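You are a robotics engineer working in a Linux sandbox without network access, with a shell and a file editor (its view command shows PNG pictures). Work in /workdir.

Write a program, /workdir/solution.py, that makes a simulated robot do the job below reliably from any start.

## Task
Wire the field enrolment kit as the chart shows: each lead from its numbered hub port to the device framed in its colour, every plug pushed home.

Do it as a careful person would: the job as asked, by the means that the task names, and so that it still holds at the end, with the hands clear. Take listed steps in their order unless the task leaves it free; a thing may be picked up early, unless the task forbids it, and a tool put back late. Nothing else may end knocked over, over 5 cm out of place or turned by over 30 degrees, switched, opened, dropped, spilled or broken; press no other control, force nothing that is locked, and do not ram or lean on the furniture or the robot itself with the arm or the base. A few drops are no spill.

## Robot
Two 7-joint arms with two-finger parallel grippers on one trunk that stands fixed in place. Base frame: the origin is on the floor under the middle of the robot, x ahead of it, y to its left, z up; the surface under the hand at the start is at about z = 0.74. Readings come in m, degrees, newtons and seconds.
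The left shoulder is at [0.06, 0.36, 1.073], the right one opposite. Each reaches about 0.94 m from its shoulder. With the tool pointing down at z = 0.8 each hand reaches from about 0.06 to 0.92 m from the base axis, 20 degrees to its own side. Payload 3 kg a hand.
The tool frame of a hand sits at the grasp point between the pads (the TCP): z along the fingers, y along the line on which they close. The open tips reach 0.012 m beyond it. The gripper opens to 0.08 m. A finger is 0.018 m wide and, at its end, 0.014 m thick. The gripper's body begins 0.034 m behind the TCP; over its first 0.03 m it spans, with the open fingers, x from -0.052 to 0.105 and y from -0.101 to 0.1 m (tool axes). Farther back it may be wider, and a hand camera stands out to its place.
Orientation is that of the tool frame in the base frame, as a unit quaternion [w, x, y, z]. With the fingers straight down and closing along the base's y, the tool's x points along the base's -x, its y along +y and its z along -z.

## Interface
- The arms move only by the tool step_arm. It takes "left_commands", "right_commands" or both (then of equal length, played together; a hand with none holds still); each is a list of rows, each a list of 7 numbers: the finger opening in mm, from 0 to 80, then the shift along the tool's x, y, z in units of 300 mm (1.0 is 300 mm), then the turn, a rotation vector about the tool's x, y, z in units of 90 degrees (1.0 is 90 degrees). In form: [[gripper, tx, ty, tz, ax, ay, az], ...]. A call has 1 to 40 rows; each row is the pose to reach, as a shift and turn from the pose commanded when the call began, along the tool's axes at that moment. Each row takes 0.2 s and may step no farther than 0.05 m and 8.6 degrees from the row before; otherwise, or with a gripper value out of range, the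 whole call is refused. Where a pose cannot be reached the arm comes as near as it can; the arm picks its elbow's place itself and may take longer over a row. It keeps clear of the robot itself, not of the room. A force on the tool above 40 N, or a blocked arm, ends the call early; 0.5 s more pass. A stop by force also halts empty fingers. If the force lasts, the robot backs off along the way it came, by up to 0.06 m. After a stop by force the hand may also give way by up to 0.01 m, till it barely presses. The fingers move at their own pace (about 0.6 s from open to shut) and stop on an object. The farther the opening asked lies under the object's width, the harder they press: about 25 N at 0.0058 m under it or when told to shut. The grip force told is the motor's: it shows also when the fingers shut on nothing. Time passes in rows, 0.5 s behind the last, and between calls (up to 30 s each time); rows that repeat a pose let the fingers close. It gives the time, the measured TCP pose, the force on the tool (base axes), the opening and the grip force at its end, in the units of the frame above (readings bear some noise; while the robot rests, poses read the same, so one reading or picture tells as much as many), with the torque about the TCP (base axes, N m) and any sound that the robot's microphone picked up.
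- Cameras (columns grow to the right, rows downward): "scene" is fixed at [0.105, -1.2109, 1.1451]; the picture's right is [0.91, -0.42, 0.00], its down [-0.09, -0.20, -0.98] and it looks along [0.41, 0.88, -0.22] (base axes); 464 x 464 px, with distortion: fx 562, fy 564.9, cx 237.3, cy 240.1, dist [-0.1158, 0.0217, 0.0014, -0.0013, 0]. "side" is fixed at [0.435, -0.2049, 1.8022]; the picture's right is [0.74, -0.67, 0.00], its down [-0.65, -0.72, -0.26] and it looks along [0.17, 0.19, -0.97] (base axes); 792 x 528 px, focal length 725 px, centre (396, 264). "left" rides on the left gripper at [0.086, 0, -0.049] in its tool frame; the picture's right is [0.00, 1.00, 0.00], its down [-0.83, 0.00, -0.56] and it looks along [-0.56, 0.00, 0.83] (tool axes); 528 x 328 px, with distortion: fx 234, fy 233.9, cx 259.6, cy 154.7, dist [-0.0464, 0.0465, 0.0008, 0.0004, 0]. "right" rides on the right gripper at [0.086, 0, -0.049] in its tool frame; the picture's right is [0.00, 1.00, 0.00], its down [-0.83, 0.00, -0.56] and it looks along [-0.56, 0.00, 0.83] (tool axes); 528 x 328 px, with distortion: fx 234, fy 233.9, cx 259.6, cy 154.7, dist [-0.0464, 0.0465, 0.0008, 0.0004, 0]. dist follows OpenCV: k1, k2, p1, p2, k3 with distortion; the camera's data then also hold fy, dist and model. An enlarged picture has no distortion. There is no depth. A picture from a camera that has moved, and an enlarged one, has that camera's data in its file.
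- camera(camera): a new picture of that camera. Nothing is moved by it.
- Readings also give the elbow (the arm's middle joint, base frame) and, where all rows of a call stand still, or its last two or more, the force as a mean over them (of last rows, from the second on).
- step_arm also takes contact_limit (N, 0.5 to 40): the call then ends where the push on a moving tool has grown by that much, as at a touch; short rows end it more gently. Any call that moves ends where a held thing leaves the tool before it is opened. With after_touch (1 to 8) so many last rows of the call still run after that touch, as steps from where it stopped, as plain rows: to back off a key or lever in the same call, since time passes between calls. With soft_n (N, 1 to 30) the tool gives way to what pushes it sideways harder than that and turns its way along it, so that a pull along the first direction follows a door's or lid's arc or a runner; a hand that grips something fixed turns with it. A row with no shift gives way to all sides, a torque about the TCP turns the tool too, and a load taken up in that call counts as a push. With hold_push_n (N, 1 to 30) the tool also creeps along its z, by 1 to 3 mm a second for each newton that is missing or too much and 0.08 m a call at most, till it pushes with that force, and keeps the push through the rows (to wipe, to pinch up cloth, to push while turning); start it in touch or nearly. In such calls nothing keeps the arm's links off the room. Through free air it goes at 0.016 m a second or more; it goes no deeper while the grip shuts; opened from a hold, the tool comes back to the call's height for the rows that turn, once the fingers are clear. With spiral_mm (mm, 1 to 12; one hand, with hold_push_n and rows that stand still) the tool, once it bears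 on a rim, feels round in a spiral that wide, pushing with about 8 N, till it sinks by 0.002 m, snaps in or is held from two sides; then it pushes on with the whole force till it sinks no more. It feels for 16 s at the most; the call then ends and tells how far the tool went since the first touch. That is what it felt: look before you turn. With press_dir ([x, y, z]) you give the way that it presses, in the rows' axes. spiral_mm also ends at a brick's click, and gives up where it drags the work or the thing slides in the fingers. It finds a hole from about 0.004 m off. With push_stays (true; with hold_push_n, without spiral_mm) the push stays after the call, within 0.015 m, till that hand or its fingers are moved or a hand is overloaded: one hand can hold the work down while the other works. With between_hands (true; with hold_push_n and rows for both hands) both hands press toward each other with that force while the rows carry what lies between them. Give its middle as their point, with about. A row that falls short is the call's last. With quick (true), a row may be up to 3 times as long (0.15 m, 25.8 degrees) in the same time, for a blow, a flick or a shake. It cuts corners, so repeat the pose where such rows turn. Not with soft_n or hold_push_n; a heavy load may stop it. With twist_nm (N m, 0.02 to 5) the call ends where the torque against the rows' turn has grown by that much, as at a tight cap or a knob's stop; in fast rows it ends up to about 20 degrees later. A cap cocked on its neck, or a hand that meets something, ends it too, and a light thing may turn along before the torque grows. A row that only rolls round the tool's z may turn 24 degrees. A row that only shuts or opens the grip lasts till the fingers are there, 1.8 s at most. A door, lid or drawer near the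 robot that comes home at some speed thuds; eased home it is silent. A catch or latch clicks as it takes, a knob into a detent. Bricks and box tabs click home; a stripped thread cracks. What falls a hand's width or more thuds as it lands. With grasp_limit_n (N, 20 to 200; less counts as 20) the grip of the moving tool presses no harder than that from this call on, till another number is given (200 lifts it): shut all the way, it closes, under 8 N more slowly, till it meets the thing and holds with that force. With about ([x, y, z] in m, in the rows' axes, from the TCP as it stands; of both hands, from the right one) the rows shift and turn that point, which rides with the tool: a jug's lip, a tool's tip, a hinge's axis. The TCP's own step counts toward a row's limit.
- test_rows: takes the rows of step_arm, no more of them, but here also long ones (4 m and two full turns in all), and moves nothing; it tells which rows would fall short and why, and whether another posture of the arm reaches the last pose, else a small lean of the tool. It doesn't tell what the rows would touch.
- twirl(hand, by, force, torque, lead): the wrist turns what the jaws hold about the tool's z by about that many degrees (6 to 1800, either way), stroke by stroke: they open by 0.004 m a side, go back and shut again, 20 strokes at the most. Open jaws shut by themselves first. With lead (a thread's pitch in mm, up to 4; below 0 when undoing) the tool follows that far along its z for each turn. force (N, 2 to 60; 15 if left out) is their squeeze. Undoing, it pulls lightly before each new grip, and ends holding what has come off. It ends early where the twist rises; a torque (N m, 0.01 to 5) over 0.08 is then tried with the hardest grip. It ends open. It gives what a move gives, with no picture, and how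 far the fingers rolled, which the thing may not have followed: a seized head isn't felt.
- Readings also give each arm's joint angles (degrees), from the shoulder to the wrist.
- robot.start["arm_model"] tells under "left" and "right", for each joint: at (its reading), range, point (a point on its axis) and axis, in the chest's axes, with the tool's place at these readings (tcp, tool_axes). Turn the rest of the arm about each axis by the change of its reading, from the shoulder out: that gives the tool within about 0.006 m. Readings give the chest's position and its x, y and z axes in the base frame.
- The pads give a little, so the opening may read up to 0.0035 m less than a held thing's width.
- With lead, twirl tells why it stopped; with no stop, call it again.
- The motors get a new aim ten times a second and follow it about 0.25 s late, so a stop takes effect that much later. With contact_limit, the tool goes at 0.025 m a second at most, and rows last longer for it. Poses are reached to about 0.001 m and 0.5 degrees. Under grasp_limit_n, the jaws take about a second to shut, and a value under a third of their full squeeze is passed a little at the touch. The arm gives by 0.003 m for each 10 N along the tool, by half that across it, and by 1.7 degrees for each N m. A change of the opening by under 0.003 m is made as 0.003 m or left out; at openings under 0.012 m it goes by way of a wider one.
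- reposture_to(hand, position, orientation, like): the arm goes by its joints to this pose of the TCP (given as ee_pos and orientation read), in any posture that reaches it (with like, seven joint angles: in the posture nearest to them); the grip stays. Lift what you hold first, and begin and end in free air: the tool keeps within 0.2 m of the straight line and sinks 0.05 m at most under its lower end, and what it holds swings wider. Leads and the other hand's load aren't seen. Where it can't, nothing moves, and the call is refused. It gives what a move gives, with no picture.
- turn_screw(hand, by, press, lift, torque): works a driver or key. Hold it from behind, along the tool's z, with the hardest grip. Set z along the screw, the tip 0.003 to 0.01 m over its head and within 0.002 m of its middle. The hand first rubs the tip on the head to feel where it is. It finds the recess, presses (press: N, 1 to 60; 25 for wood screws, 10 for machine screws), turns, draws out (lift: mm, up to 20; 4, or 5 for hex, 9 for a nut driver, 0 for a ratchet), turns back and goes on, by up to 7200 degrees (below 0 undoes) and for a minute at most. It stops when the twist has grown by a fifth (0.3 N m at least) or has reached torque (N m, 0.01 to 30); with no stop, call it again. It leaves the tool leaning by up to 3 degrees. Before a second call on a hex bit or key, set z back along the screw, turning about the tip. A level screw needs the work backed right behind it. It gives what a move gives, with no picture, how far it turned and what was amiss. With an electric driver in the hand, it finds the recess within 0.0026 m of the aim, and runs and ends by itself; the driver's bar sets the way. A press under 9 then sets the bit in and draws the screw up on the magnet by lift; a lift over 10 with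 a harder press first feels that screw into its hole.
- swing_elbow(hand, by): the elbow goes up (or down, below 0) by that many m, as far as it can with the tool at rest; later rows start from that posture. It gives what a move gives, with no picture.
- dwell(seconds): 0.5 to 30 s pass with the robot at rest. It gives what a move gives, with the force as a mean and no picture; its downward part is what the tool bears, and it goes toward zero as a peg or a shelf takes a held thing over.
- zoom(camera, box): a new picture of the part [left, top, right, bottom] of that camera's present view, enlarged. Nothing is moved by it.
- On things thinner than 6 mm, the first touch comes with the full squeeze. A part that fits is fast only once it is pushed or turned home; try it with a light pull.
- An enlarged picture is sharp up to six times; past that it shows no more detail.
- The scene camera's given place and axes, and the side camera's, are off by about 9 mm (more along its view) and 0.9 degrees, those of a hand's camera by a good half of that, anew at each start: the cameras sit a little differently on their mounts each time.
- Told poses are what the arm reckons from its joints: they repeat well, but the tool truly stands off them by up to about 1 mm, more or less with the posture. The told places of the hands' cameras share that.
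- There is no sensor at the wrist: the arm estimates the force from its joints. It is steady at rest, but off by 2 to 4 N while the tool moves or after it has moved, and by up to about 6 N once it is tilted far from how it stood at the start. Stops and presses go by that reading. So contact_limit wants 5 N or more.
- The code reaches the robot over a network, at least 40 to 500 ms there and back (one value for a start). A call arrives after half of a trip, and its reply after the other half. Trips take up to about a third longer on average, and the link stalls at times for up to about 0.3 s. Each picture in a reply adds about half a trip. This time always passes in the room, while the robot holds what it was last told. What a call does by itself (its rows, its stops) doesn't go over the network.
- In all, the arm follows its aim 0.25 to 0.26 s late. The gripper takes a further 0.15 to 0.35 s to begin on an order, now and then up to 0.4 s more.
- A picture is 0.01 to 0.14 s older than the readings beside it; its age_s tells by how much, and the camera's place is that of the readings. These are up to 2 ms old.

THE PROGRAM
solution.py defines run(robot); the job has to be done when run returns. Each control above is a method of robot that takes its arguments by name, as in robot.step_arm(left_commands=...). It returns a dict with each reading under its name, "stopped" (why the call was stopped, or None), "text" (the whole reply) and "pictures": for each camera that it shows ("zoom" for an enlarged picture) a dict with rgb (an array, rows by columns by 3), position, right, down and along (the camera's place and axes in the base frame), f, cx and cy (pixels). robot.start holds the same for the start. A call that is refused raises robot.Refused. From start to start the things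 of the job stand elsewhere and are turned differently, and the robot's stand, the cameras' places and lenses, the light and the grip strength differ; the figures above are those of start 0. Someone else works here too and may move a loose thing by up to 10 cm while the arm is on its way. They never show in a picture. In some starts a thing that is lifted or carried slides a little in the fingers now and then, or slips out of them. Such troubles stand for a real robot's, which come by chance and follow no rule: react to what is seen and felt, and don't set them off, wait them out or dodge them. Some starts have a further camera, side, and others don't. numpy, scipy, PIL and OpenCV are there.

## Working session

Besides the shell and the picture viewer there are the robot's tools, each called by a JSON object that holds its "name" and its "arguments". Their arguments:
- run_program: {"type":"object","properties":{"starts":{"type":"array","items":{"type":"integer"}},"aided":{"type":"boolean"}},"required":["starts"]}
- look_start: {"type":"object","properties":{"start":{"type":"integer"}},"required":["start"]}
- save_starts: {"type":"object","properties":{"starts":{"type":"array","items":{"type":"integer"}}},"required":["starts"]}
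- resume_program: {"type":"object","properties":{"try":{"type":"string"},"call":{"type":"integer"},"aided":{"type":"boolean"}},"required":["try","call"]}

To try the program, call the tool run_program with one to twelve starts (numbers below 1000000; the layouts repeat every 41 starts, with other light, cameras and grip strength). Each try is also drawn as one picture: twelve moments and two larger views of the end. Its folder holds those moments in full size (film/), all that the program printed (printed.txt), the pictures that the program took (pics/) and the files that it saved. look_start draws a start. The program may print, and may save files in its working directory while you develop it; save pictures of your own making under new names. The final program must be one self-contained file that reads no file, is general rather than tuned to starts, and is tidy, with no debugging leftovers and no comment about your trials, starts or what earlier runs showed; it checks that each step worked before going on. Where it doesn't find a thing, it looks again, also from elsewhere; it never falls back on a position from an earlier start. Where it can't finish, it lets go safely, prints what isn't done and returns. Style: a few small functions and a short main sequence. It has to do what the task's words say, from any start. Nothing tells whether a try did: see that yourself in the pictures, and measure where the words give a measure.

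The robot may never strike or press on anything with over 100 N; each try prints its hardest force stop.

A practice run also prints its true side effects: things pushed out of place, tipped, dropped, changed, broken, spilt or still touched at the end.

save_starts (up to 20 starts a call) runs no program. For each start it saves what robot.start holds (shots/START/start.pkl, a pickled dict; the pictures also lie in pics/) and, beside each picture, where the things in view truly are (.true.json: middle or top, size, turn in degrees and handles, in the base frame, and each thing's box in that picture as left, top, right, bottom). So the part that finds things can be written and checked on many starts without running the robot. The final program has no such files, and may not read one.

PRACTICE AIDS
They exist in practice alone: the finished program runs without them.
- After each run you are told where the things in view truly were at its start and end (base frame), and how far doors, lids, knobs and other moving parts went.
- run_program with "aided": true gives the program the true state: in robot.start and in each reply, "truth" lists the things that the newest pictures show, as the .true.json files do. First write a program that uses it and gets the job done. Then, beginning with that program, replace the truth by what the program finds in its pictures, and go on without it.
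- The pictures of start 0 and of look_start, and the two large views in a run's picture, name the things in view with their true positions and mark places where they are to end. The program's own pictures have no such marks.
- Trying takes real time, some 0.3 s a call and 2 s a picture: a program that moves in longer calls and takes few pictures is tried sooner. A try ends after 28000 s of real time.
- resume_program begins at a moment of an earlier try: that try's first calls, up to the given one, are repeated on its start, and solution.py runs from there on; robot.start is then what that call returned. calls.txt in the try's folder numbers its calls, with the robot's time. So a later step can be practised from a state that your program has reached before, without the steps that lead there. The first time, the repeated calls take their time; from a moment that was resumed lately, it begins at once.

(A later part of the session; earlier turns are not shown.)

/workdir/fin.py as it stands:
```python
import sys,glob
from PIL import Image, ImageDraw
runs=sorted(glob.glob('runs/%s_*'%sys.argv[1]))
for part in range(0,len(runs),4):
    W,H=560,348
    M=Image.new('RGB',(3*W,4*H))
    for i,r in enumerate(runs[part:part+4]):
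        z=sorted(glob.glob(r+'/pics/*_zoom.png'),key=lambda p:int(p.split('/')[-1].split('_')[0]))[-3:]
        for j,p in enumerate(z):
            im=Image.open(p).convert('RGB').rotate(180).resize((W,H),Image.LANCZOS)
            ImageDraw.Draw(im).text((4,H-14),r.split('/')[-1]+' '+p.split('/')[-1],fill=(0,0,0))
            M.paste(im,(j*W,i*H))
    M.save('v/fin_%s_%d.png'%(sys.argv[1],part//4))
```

View /workdir/v/fin_052_0.png

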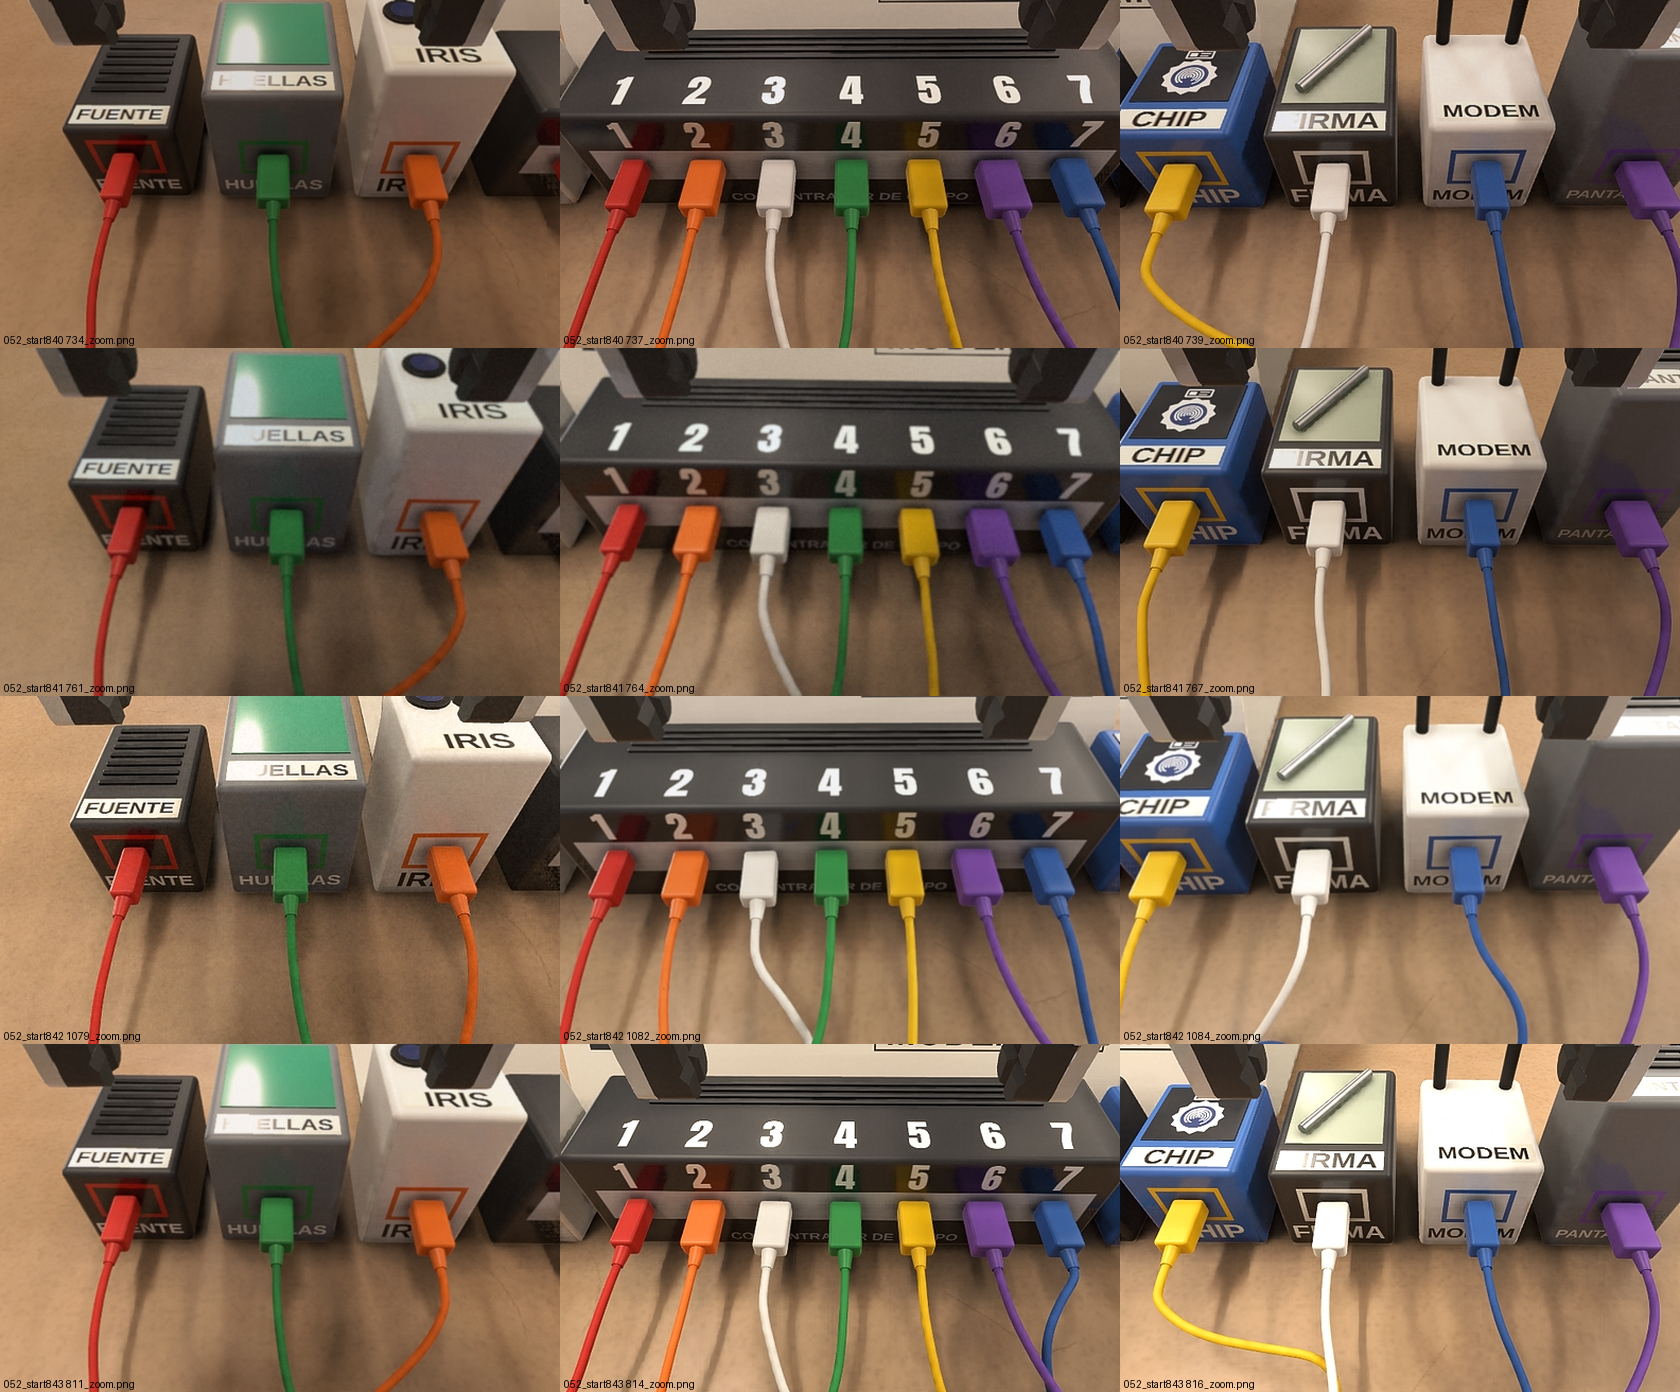

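View /workdir/v/fin_052_1.png

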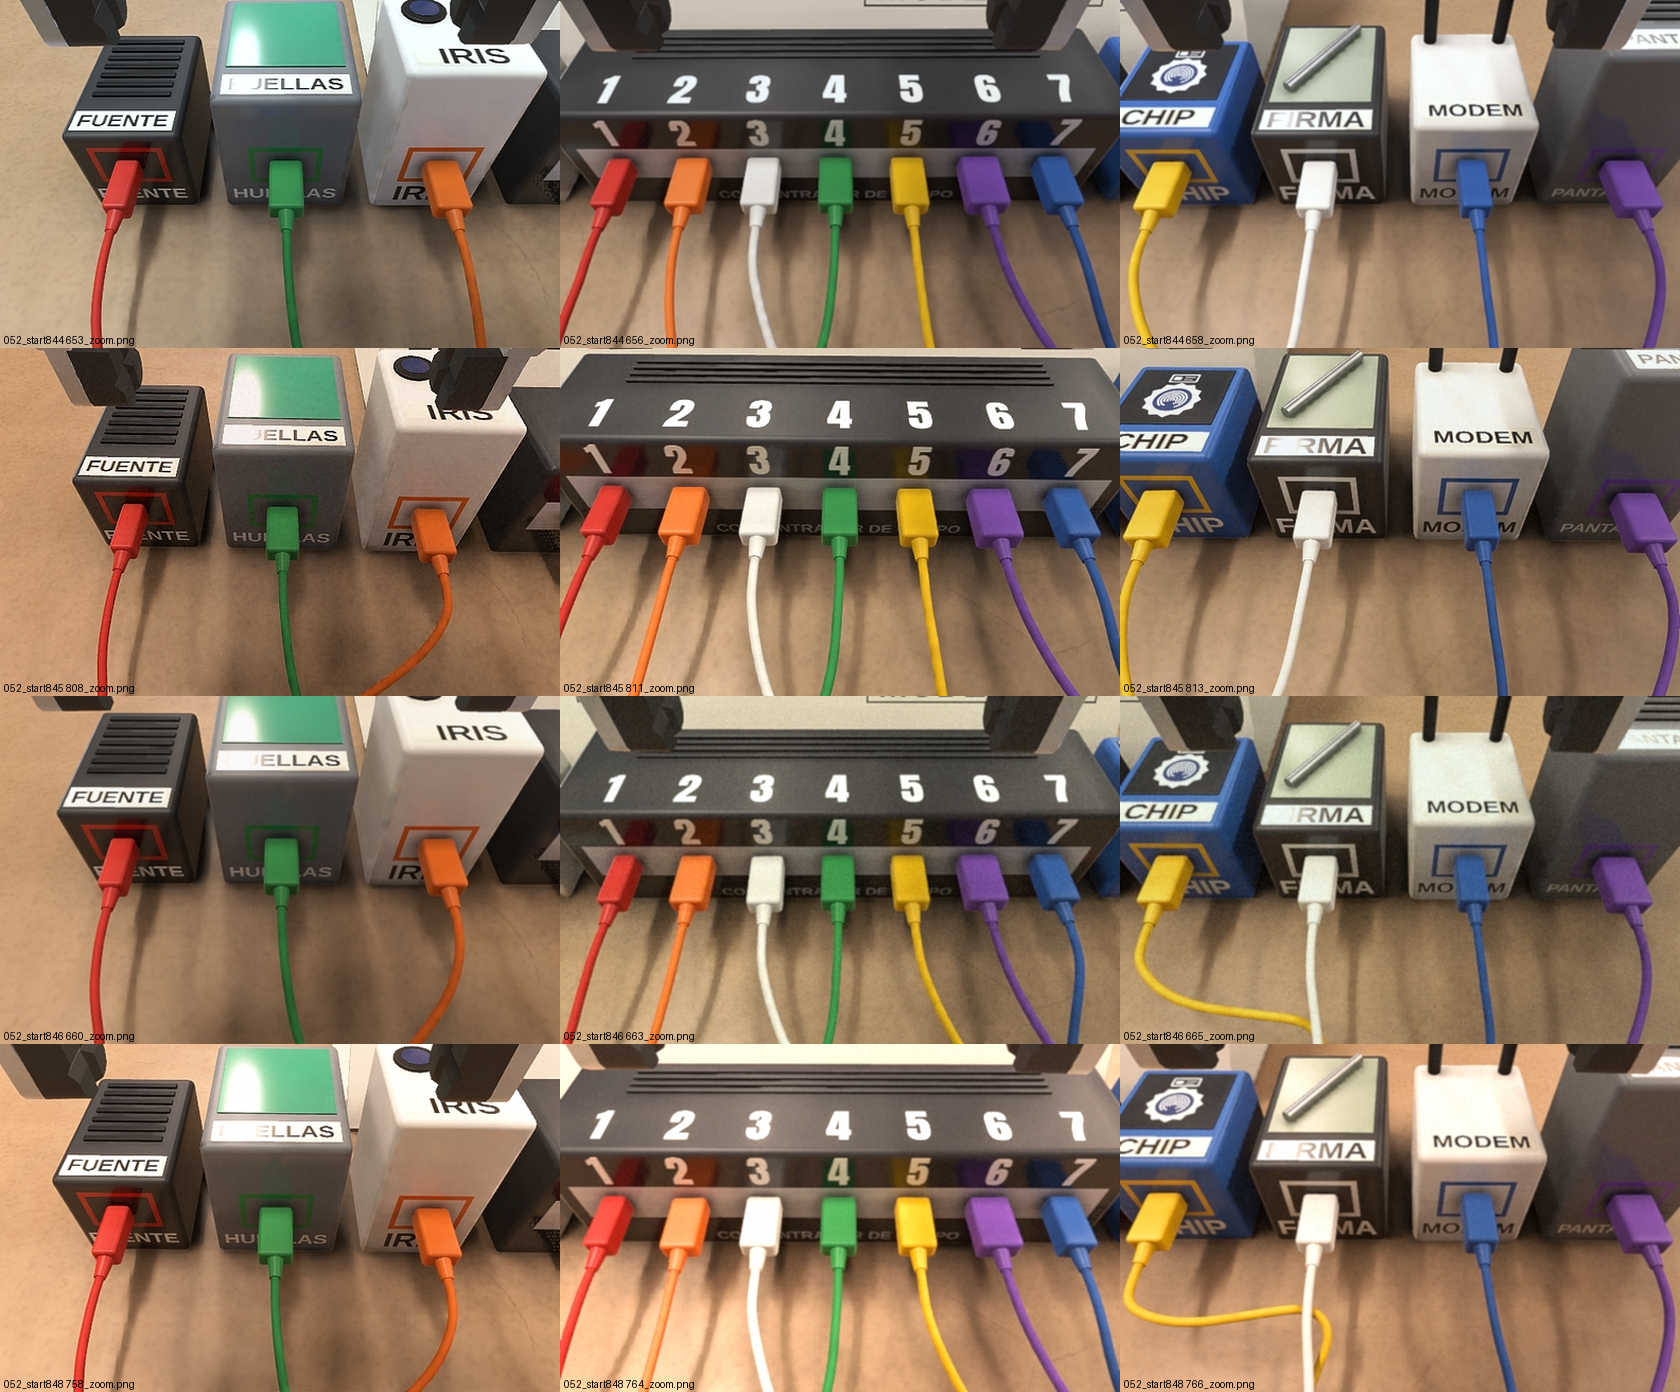

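View /workdir/v/fin_052_2.png

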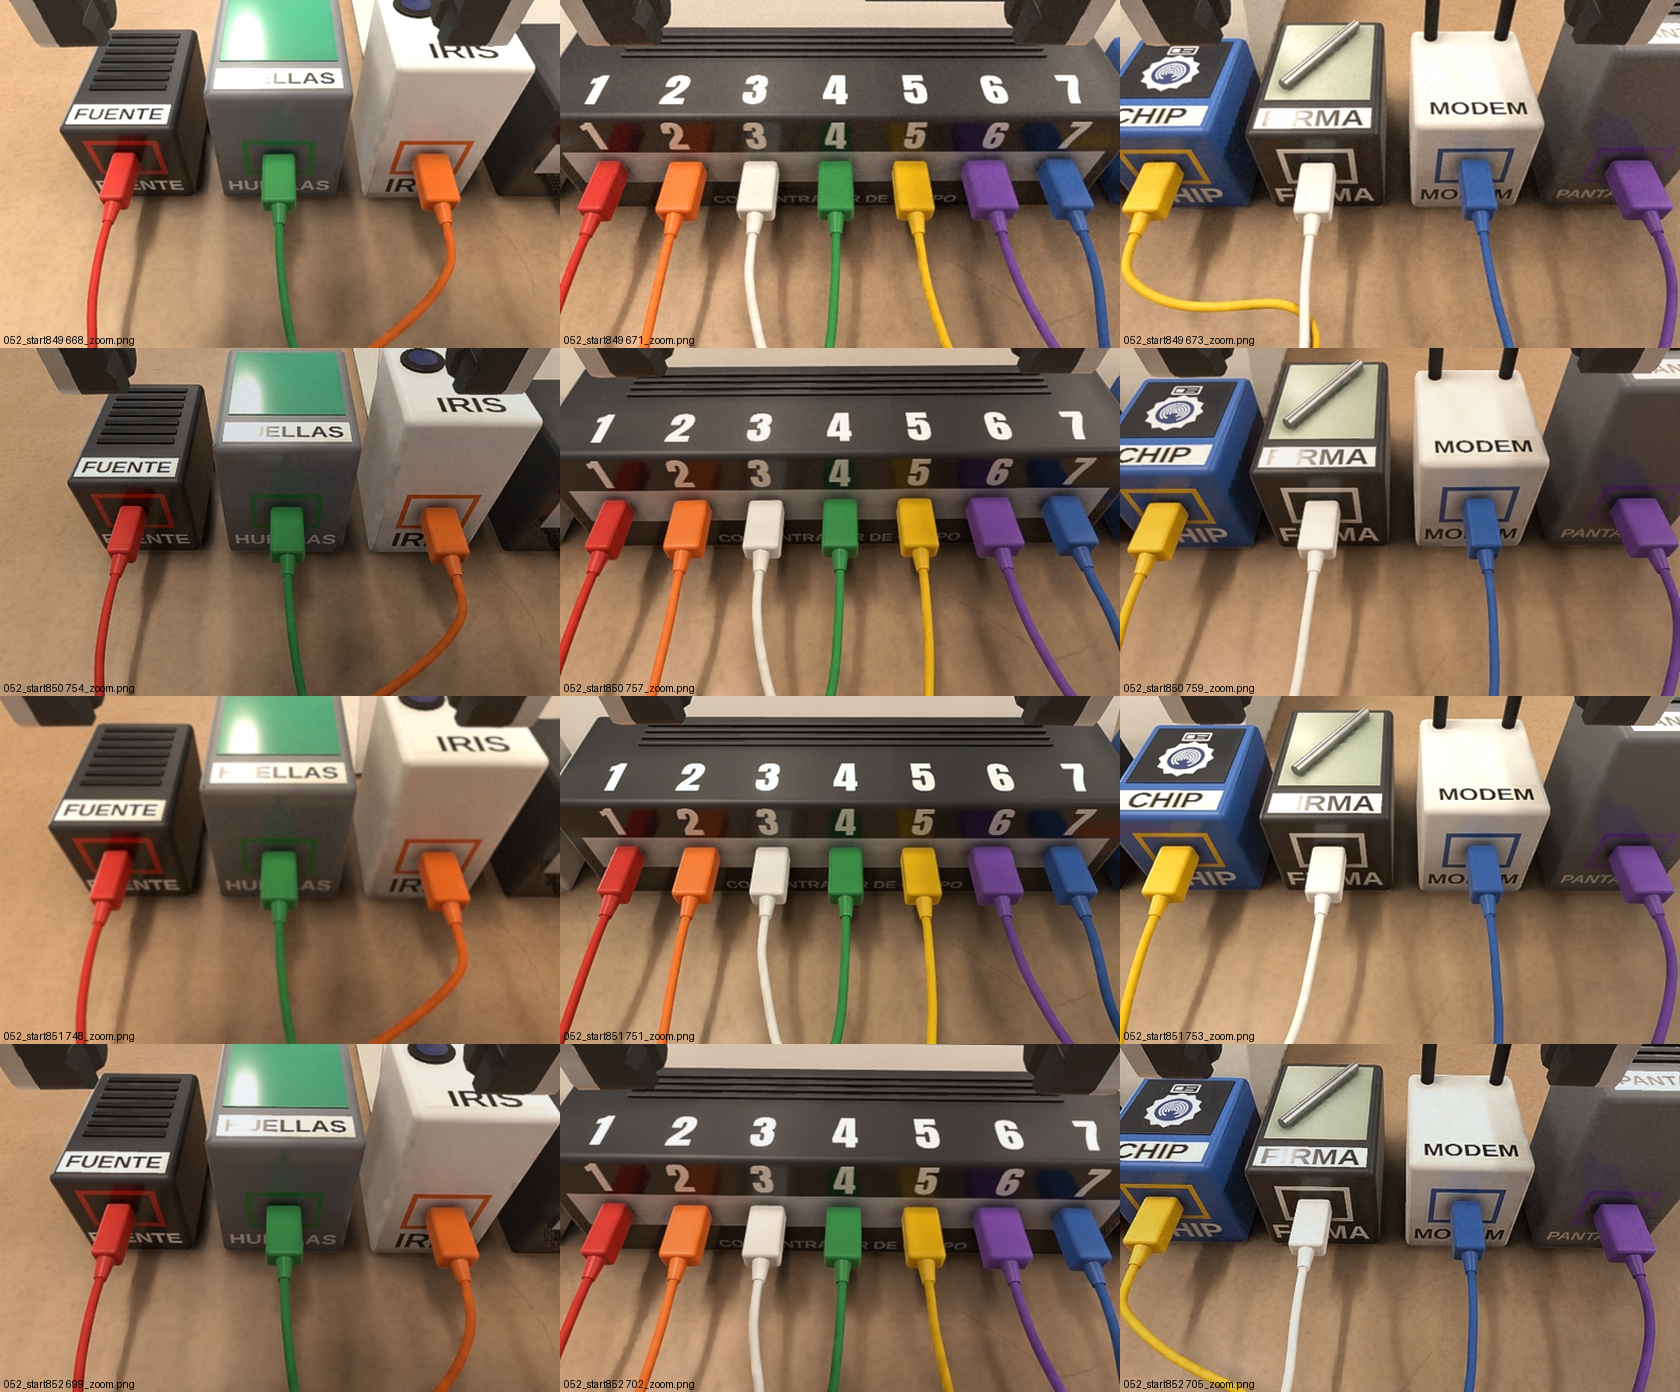

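{"name": "run_program", "arguments": {"starts": [854,855,856,858,860]}}

```text
start 854: the program ran to its end; ended at 1507 s after 631 calls; force stops 0; side effects: none; picture: runs/053_start854/film.png
truly, at the start (base frame, m): red lead middle [0.539, 0.05, 0.743]; red plug middle [0.55, 0.323, 0.746], turned -2.0 degrees; red plug middle [0.527, -0.222, 0.746], turned 178.0 degrees; green lead middle [0.409, 0.03, 0.743]; green plug middle [0.451, 0.297, 0.745], turned -6.0 degrees; green plug middle [0.373, -0.237, 0.745], turned -178.0 degrees; orange lead middle [0.518, -0.026, 0.743]; orange plug middle [0.521, 0.247, 0.745], turned -1.0 degrees; orange plug middle [0.515, -0.298, 0.745], turned 179.0 degrees; yellow lead middle [0.477, -0.057, 0.743]; yellow plug middle [0.485, 0.216, 0.745], turned -2.0 degrees; yellow plug middle [0.469, -0.329, 0.745], turned 178.0 degrees; white lead middle [0.556, -0.105, 0.743]; white plug middle [0.57, 0.167, 0.745], turned -3.0 degrees; white plug middle [0.543, -0.377, 0.745], turned 177.0 degrees; blue lead middle [0.59, 0.025, 0.743]
truly, at the end (base frame, m): red lead middle [0.491, 0.198, 0.756]; red plug middle [0.62, 0.31, 0.78], turned -90.0 degrees; red plug middle [0.619, 0.064, 0.779], turned -90.0 degrees; green lead middle [0.492, 0.087, 0.76]; green plug middle [0.62, 0.228, 0.78], turned -90.0 degrees; green plug middle [0.619, -0.05, 0.78], turned -90.0 degrees; orange lead middle [0.483, 0.095, 0.756]; orange plug middle [0.619, 0.147, 0.78], turned -90.0 degrees; orange plug middle [0.619, 0.026, 0.78], turned -90.0 degrees; yellow lead middle [0.507, -0.209, 0.757]; yellow plug middle [0.619, -0.088, 0.78], turned -90.0 degrees; yellow plug middle [0.618, -0.248, 0.779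], turned -88.0 degrees; white lead middle [0.501, -0.177, 0.757]; white plug middle [0.619, -0.012, 0.78], turned -90.0 degrees; white plug middle [0.619, -0.327, 0.78], turned -90.0 degrees; blue lead middle [0.501, -0.252, 0.757]

start 855: the program ran to its end; ended at 1733 s after 798 calls; force stops 0; side effects: none; picture: runs/053_start855/film.png
truly, at the start (base frame, m): red lead middle [0.559, 0.02, 0.743]; red plug middle [0.508, 0.287, 0.746], turned 9.0 degrees; red plug middle [0.621, -0.246, 0.746], turned -169.0 degrees; green lead middle [0.368, -0.102, 0.743]; green plug middle [0.406, 0.167, 0.746], turned -16.0 degrees; green plug middle [0.348, -0.374, 0.745], turned 176.0 degrees; orange lead middle [0.527, -0.055, 0.746]; orange plug middle [0.614, 0.195, 0.748], turned -28.0 degrees; orange plug middle [0.513, -0.323, 0.745], turned -180.0 degrees; yellow lead middle [0.465, -0.058, 0.743]; yellow plug middle [0.465, 0.214, 0.745], turned 0.0 degrees; yellow plug middle [0.465, -0.331, 0.745], turned 180.0 degrees; white lead middle [0.547, 0.009, 0.743]; white plug middle [0.549, 0.274, 0.745], turned 12.0 degrees; white plug middle [0.552, -0.255, 0.746], turned -162.0 degrees; blue lead middle [0.563, -0.117, 0.744]
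truly, at the end (base frame, m): red lead middle [0.491, 0.17, 0.758]; red plug middle [0.619, 0.31, 0.78], turned 129.0 degrees; red plug middle [0.62, 0.064, 0.78], turned -166.0 degrees; green lead middle [0.492, 0.088, 0.76]; green plug middle [0.619, 0.228, 0.781], turned -90.0 degrees; green plug middle [0.619, -0.05, 0.78], turned -90.0 degrees; orange lead middle [0.5, 0.129, 0.76]; orange plug middle [0.619, 0.147, 0.78], turned -90.0 degrees; orange plug middle [0.619, 0.026, 0.78], turned -90.0 degrees; yellow lead middle [0.481, -0.161, 0.756]; yellow plug middle [0.619, -0.088, 0.78], turned -90.0 degrees; yellow plug middle [0.619, -0.247, 0.779], turned -90.0 degrees; white lead middle [0.5, -0.177, 0.757]; white plug middle [0.619, -0.012, 0.78], turned -90.0 degrees; white plug middle [0.619, -0.327, 0.78], turned -90.0 degrees; blue lead middle [0.497, -0.281, 0.754]

start 856: the program ran to its end; ended at 1655 s after 717 calls; force stops 0; side effects: none; picture: runs/053_start856/film.png
truly, at the start (base frame, m): red lead middle [0.455, -0.038, 0.743]; red plug middle [0.445, 0.235, 0.746], turned 2.0 degrees; red plug middle [0.464, -0.31, 0.746], turned -178.0 degrees; green lead middle [0.403, 0.134, 0.743]; green plug middle [0.468, 0.398, 0.745], turned -11.0 degrees; green plug middle [0.345, -0.131, 0.745], turned 177.0 degrees; orange lead middle [0.513, 0.05, 0.743]; orange plug middle [0.513, 0.322, 0.745], turned 0.0 degrees; orange plug middle [0.513, -0.223, 0.745], turned 180.0 degrees; yellow lead middle [0.484, 0.123, 0.743]; yellow plug middle [0.485, 0.394, 0.745], turned -8.0 degrees; yellow plug middle [0.484, -0.149, 0.745], turned 177.0 degrees; white lead middle [0.596, 0.1, 0.743]; white plug middle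 [0.595, 0.372, 0.745], turned 0.0 degrees; white plug middle [0.597, -0.173, 0.745], turned -180.0 degrees; blue lead middle [0.545, 0.05, 0.743]
truly, at the end (base frame, m): red lead middle [0.488, 0.282, 0.758]; red plug middle [0.62, 0.41, 0.78], turned -90.0 degrees; red plug middle [0.62, 0.164, 0.78], turned -90.0 degrees; green lead middle [0.492, 0.187, 0.758]; green plug middle [0.62, 0.327, 0.78], turned -90.0 degrees; green plug middle [0.619, 0.05, 0.78], turned -90.0 degrees; orange lead middle [0.494, 0.217, 0.756]; orange plug middle [0.619, 0.247, 0.78], turned -90.0 degrees; orange plug middle [0.619, 0.126, 0.78], turned -90.0 degrees; yellow lead middle [0.488, -0.089, 0.757]; yellow plug middle [0.619, 0.012, 0.78], turned -90.0 degrees; yellow plug middle [0.619, -0.147, 0.779], turned -89.0 degrees; white lead middle [0.503, -0.08, 0.756]; white plug middle [0.619, 0.088, 0.78], turned -90.0 degrees; white plug middle [0.619, -0.227, 0.78], turned -90.0 degrees; blue lead middle [0.488, -0.19, 0.756]

start 858: the program ran to its end; ended at 1673 s after 779 calls; force stops 0; side effects: none; picture: runs/053_start858/film.png
truly, at the start (base frame, m): red lead middle [0.373, -0.157, 0.743]; red plug middle [0.355, 0.116, 0.746], turned 4.0 degrees; red plug middle [0.39, -0.429, 0.746], turned -176.0 degrees; green lead middle [0.282, -0.163, 0.743]; green plug middle [0.285, 0.109, 0.745], turned 2.0 degrees; green plug middle [0.279, -0.435, 0.745], turned -180.0 degrees; orange lead middle [0.479, -0.014, 0.743]; orange plug middle [0.425, 0.249, 0.745], turned 1.0 degrees; orange plug middle [0.515, -0.28, 0.745], turned 175.0 degrees; yellow lead middle [0.395, -0.085, 0.743]; yellow plug middle [0.374, 0.187,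 0.745], turned 4.0 degrees; yellow plug middle [0.416, -0.357, 0.745], turned -176.0 degrees; white lead middle [0.471, -0.153, 0.743]; white plug middle [0.471, 0.119, 0.745], turned 1.0 degrees; white plug middle [0.472, -0.426, 0.745], turned -180.0 degrees; blue lead middle [0.452, 0.068, 0.744]
truly, at the end (base frame, m): red lead middle [0.387, 0.187, 0.758]; red plug middle [0.519, 0.31, 0.78], turned -90.0 degrees; red plug middle [0.52, 0.064, 0.78], turned -90.0 degrees; green lead middle [0.392, 0.087, 0.76]; green plug middle [0.519, 0.228, 0.781], turned -89.0 degrees; green plug middle [0.519, -0.05, 0.78], turned -90.0 degrees; orange lead middle [0.397, 0.127, 0.758]; orange plug middle [0.52, 0.147, 0.78], turned -90.0 degrees; orange plug middle [0.519, 0.025, 0.78], turned -90.0 degrees; yellow lead middle [0.382, -0.17, 0.756]; yellow plug middle [0.519, -0.088, 0.78], turned -90.0 degrees; yellow plug middle [0.519, -0.247, 0.78], turned -91.0 degrees; white lead middle [0.406, -0.188, 0.758]; white plug middle [0.519, -0.012, 0.78], turned -90.0 degrees; white plug middle [0.519, -0.328, 0.78], turned -87.0 degrees; blue lead middle [0.389, -0.29, 0.756]

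start 860: the program ran to its end; ended at 1727 s after 766 calls; force stops 0; side effects: none; picture: runs/053_start860/film.png
truly, at the start (base frame, m): red lead middle [0.414, 0.122, 0.743]; red plug middle [0.445, 0.393, 0.746], turned -7.0 degrees; red plug middle [0.383, -0.149, 0.746], turned 173.0 degrees; green lead middle [0.319, 0.149, 0.743]; green plug middle [0.327, 0.415, 0.745], turned 14.0 degrees; green plug middle [0.306, -0.12, 0.745], turned -177.0 degrees; orange lead middle [0.433, -0.038, 0.743]; orange plug middle [0.468, 0.232, 0.745], turned -7.0 degrees; orange plug middle [0.397, -0.308, 0.745], turned 173.0 degrees; yellow lead middle [0.483, 0.143, 0.743]; yellow plug middle [0.537, 0.408, 0.745], turned -6.0 degrees; yellow plug middle [0.439, -0.125, 0.745], turned 168.0 degrees; white lead middle [0.515, -0.002, 0.743]; white plug middle [0.54, 0.268, 0.745], turned -7.0 degrees; white plug middle [0.511, -0.274, 0.745], turned 178.0 degrees; blue lead middle [0.524, 0.15, 0.744]
truly, at the end (base frame, m): red lead middle [0.438, 0.289, 0.757]; red plug middle [0.57, 0.41, 0.78], turned -90.0 degrees; red plug middle [0.57, 0.164, 0.78], turned -90.0 degrees; green lead middle [0.442, 0.186, 0.76]; green plug middle [0.569, 0.328, 0.781], turned -89.0 degrees; green plug middle [0.569, 0.05, 0.78], turned -90.0 degrees; orange lead middle [0.449, 0.229, 0.757]; orange plug middle [0.569, 0.247, 0.78], turned -90.0 degrees; orange plug middle [0.569, 0.126, 0.779], turned -90.0 degrees; yellow lead middle [0.477, -0.121, 0.76]; yellow plug middle [0.569, 0.012, 0.78], turned -90.0 degrees; yellow plug middle [0.569, -0.147, 0.78], turned -90.0 degrees; white lead middle [0.457, -0.074, 0.754]; white plug middle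 [0.569, 0.088, 0.78], turned -90.0 degrees; white plug middle [0.569, -0.227, 0.78], turned -90.0 degrees; blue lead middle [0.462, -0.186, 0.757]
```

```bash
cd /workdir && for d in runs/053_*; do echo "$d: $(cat $d/printed.txt | head -5)"; done; python3 fin.py 053; cmp solution.py runs/053_start860/solution.py && cmp solution.py runs/050_start820/solution.py && echo same; grep -n -i "truth\|open(\|pickle\|debug" solution.py
```

```text
runs/053_start854: 
runs/053_start855: 
runs/053_start856: 
runs/053_start858: 
runs/053_start860: 
same
```

View /workdir/v/fin_053_0.png

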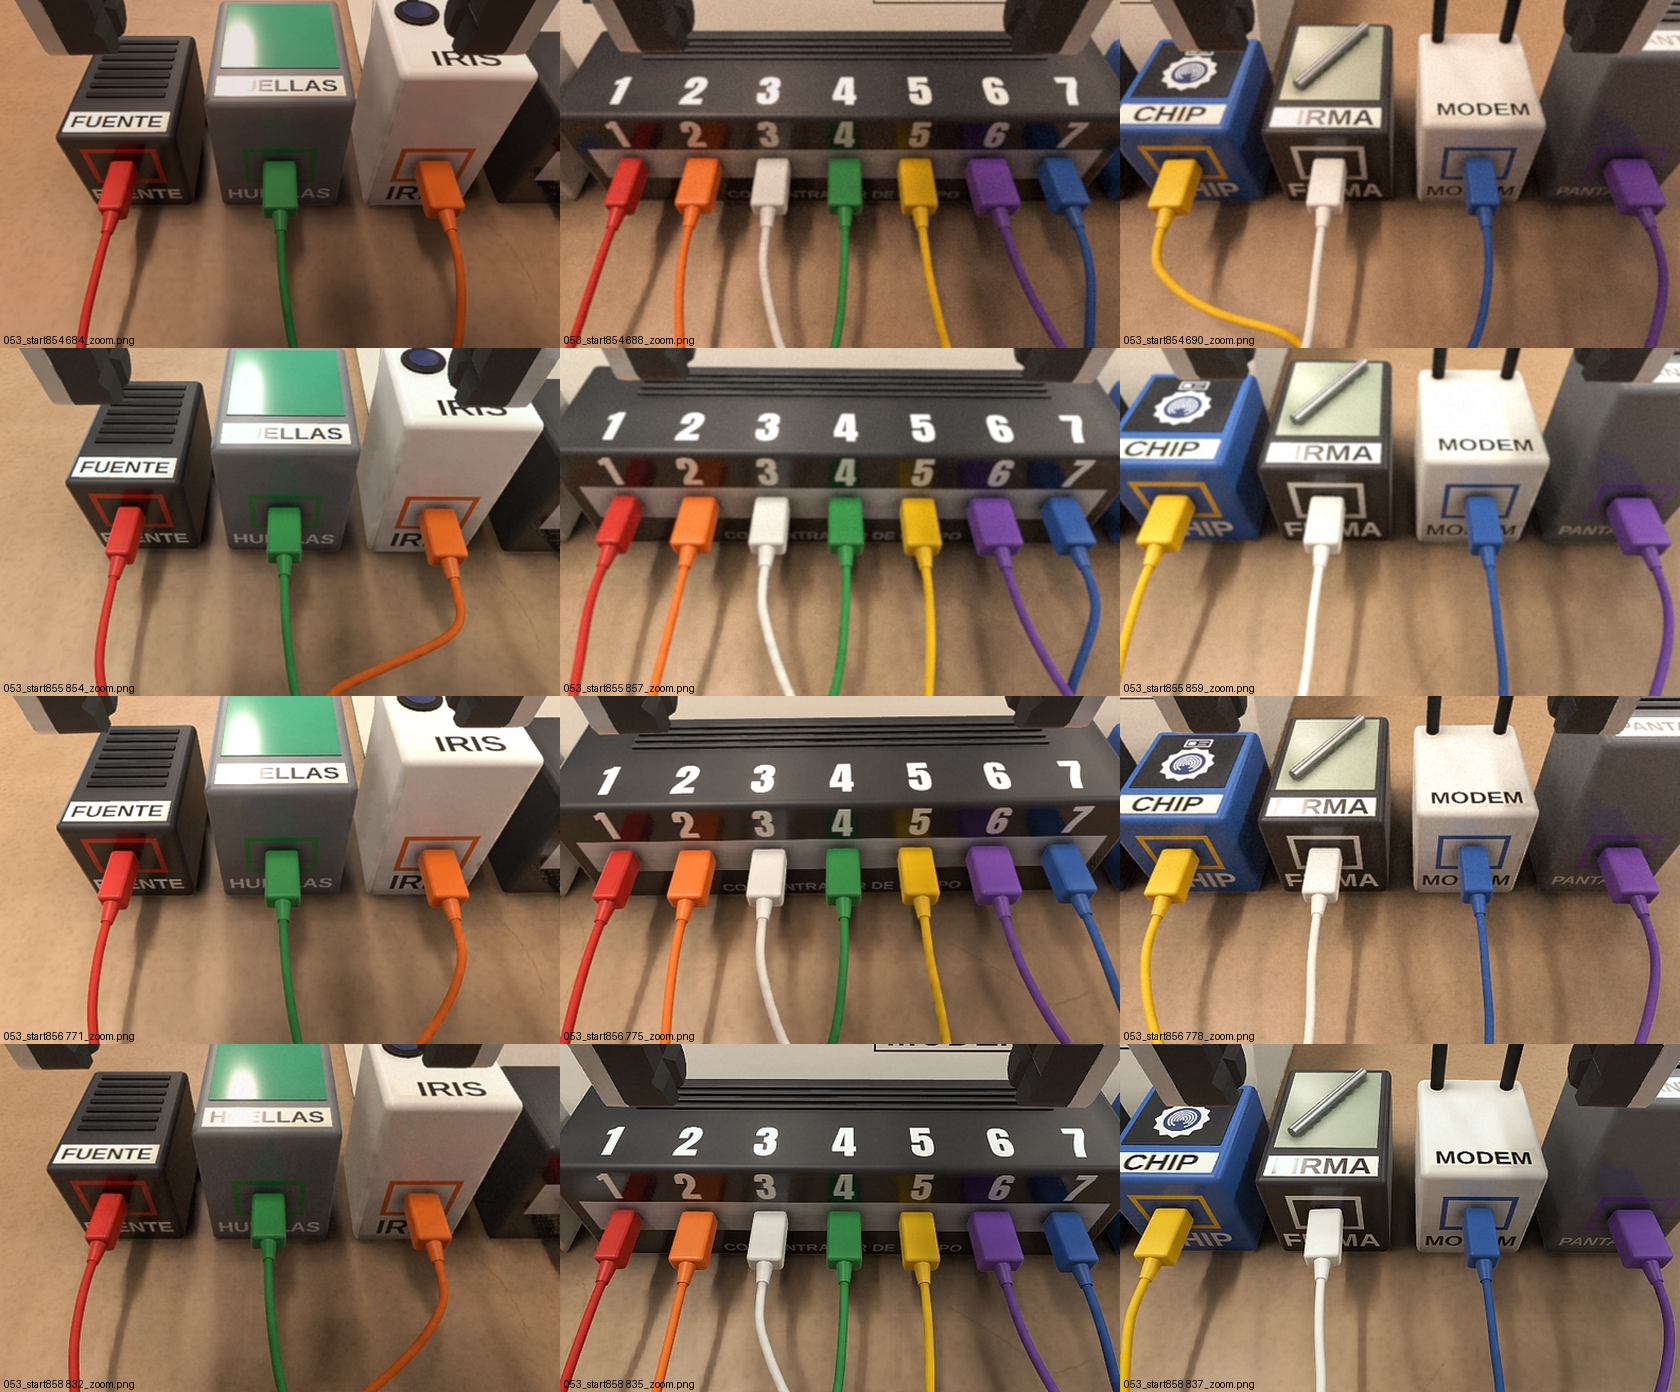

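View /workdir/v/fin_053_1.png

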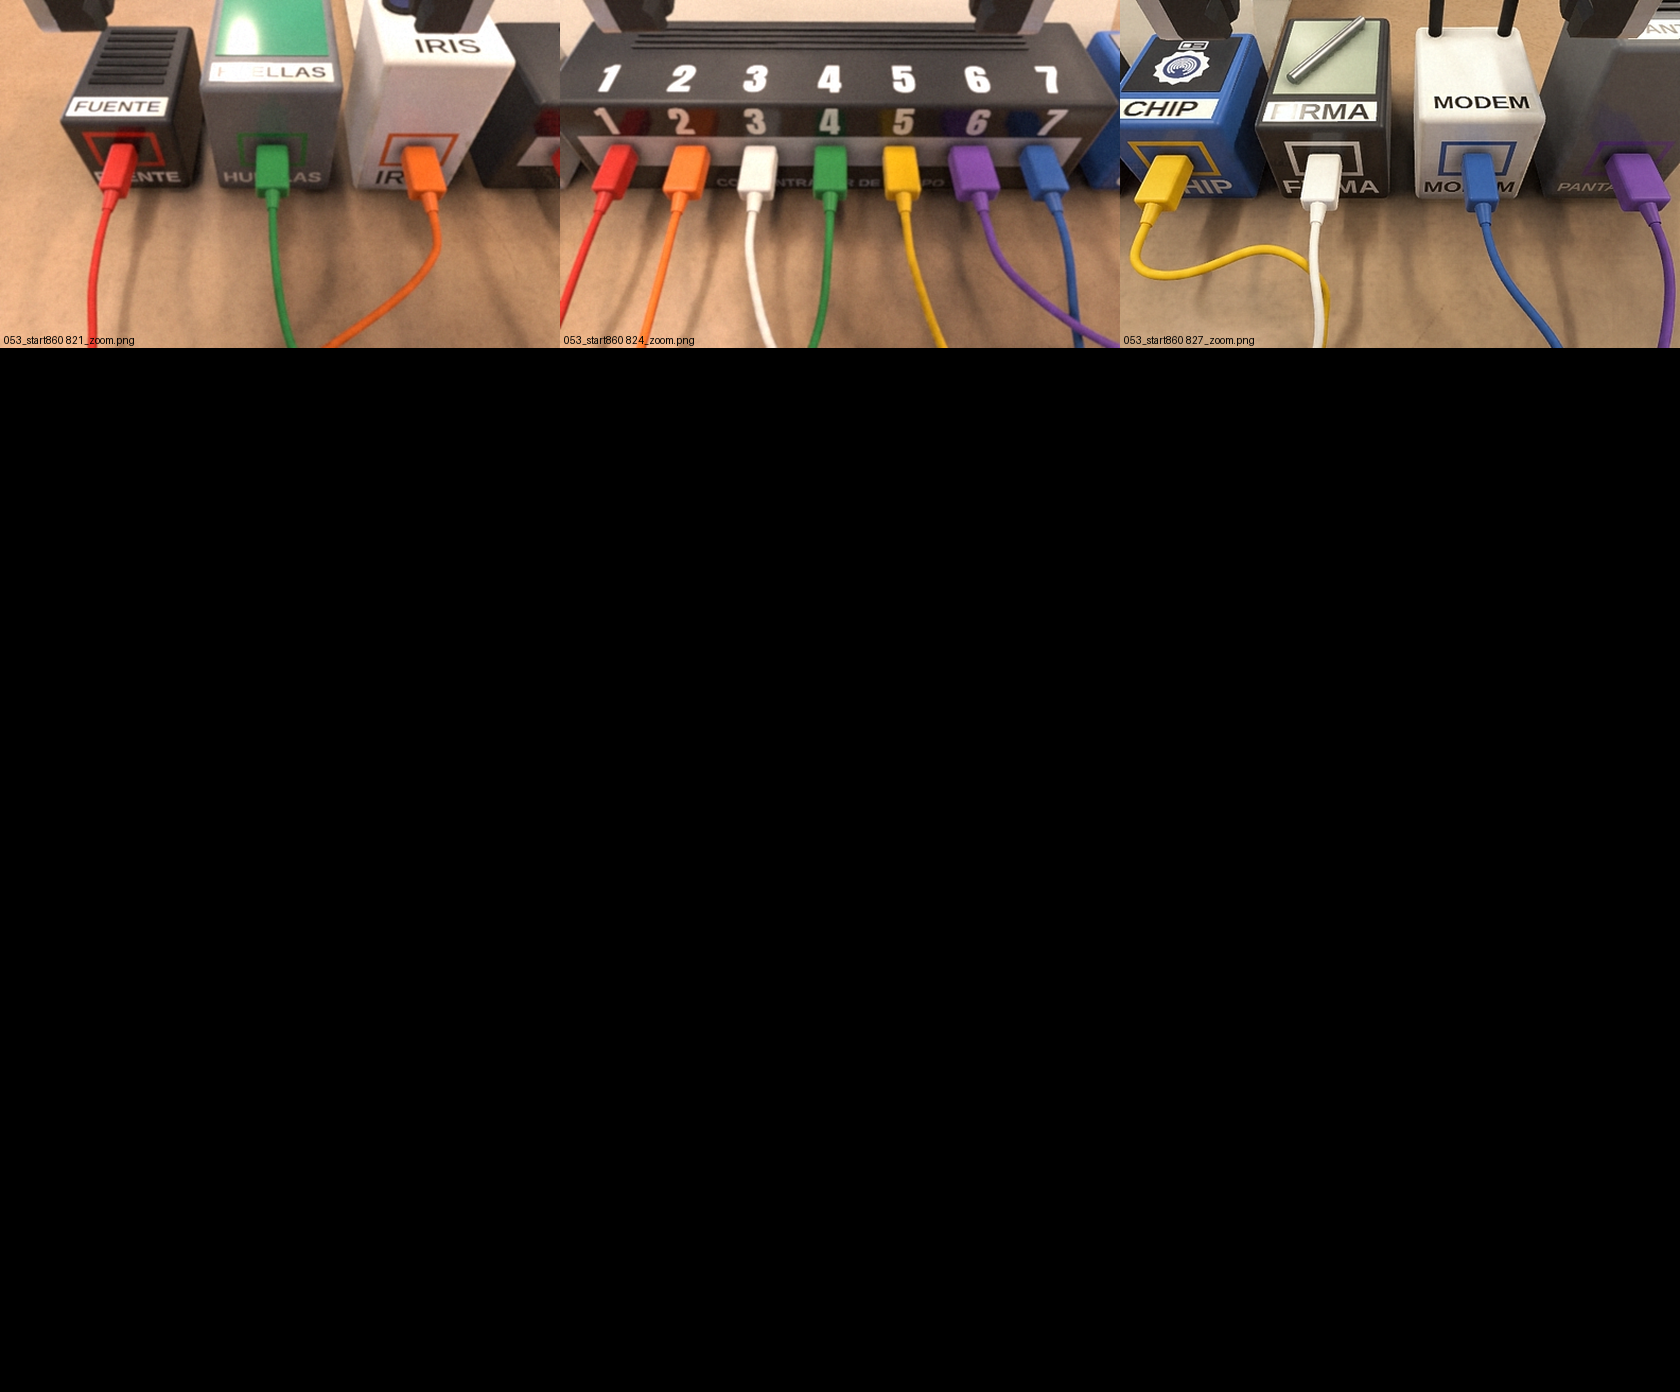

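View /workdir/runs/053_start860/film.png

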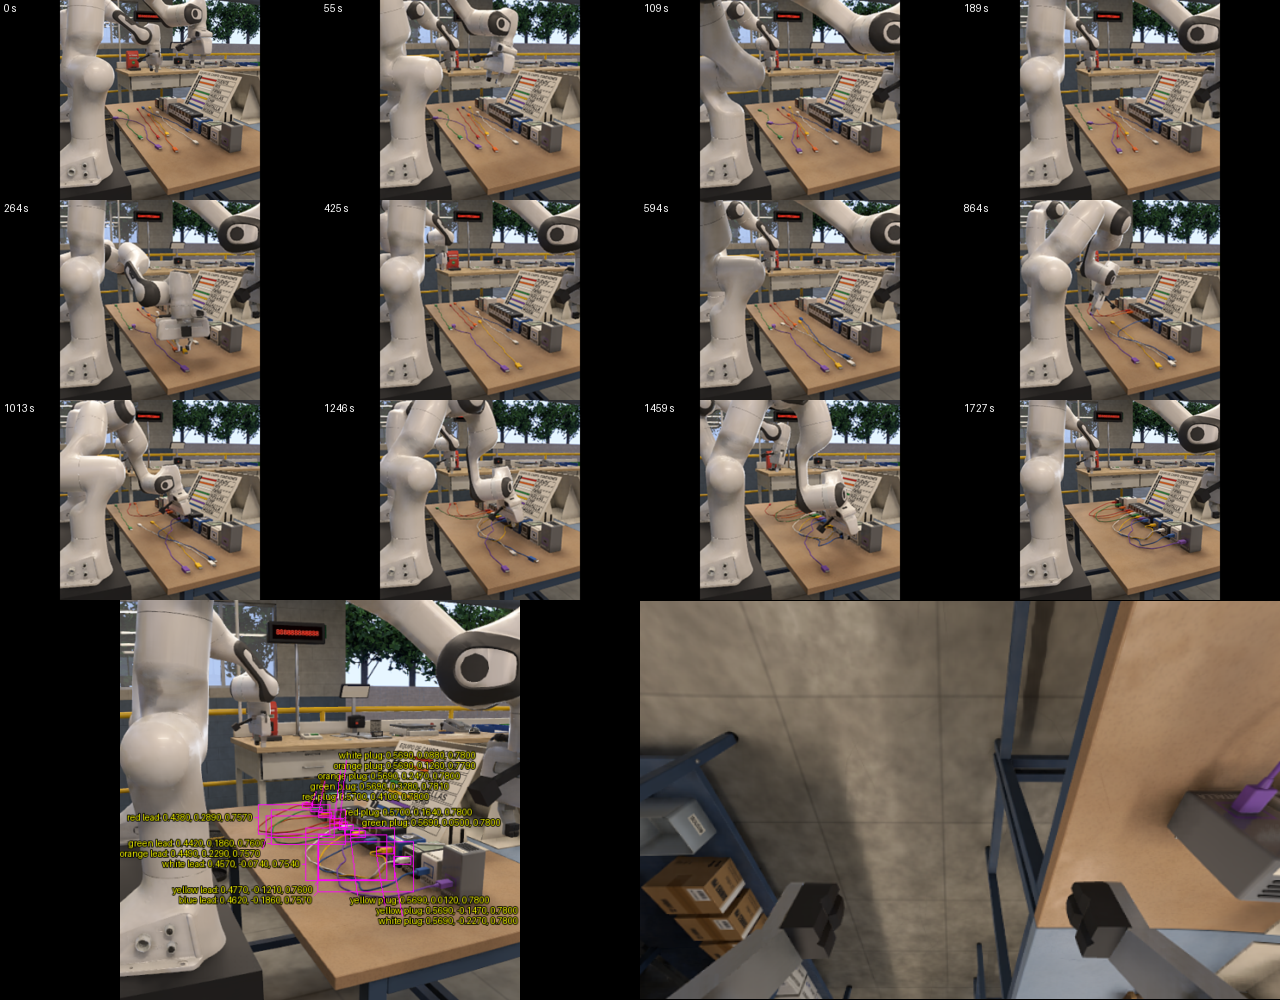

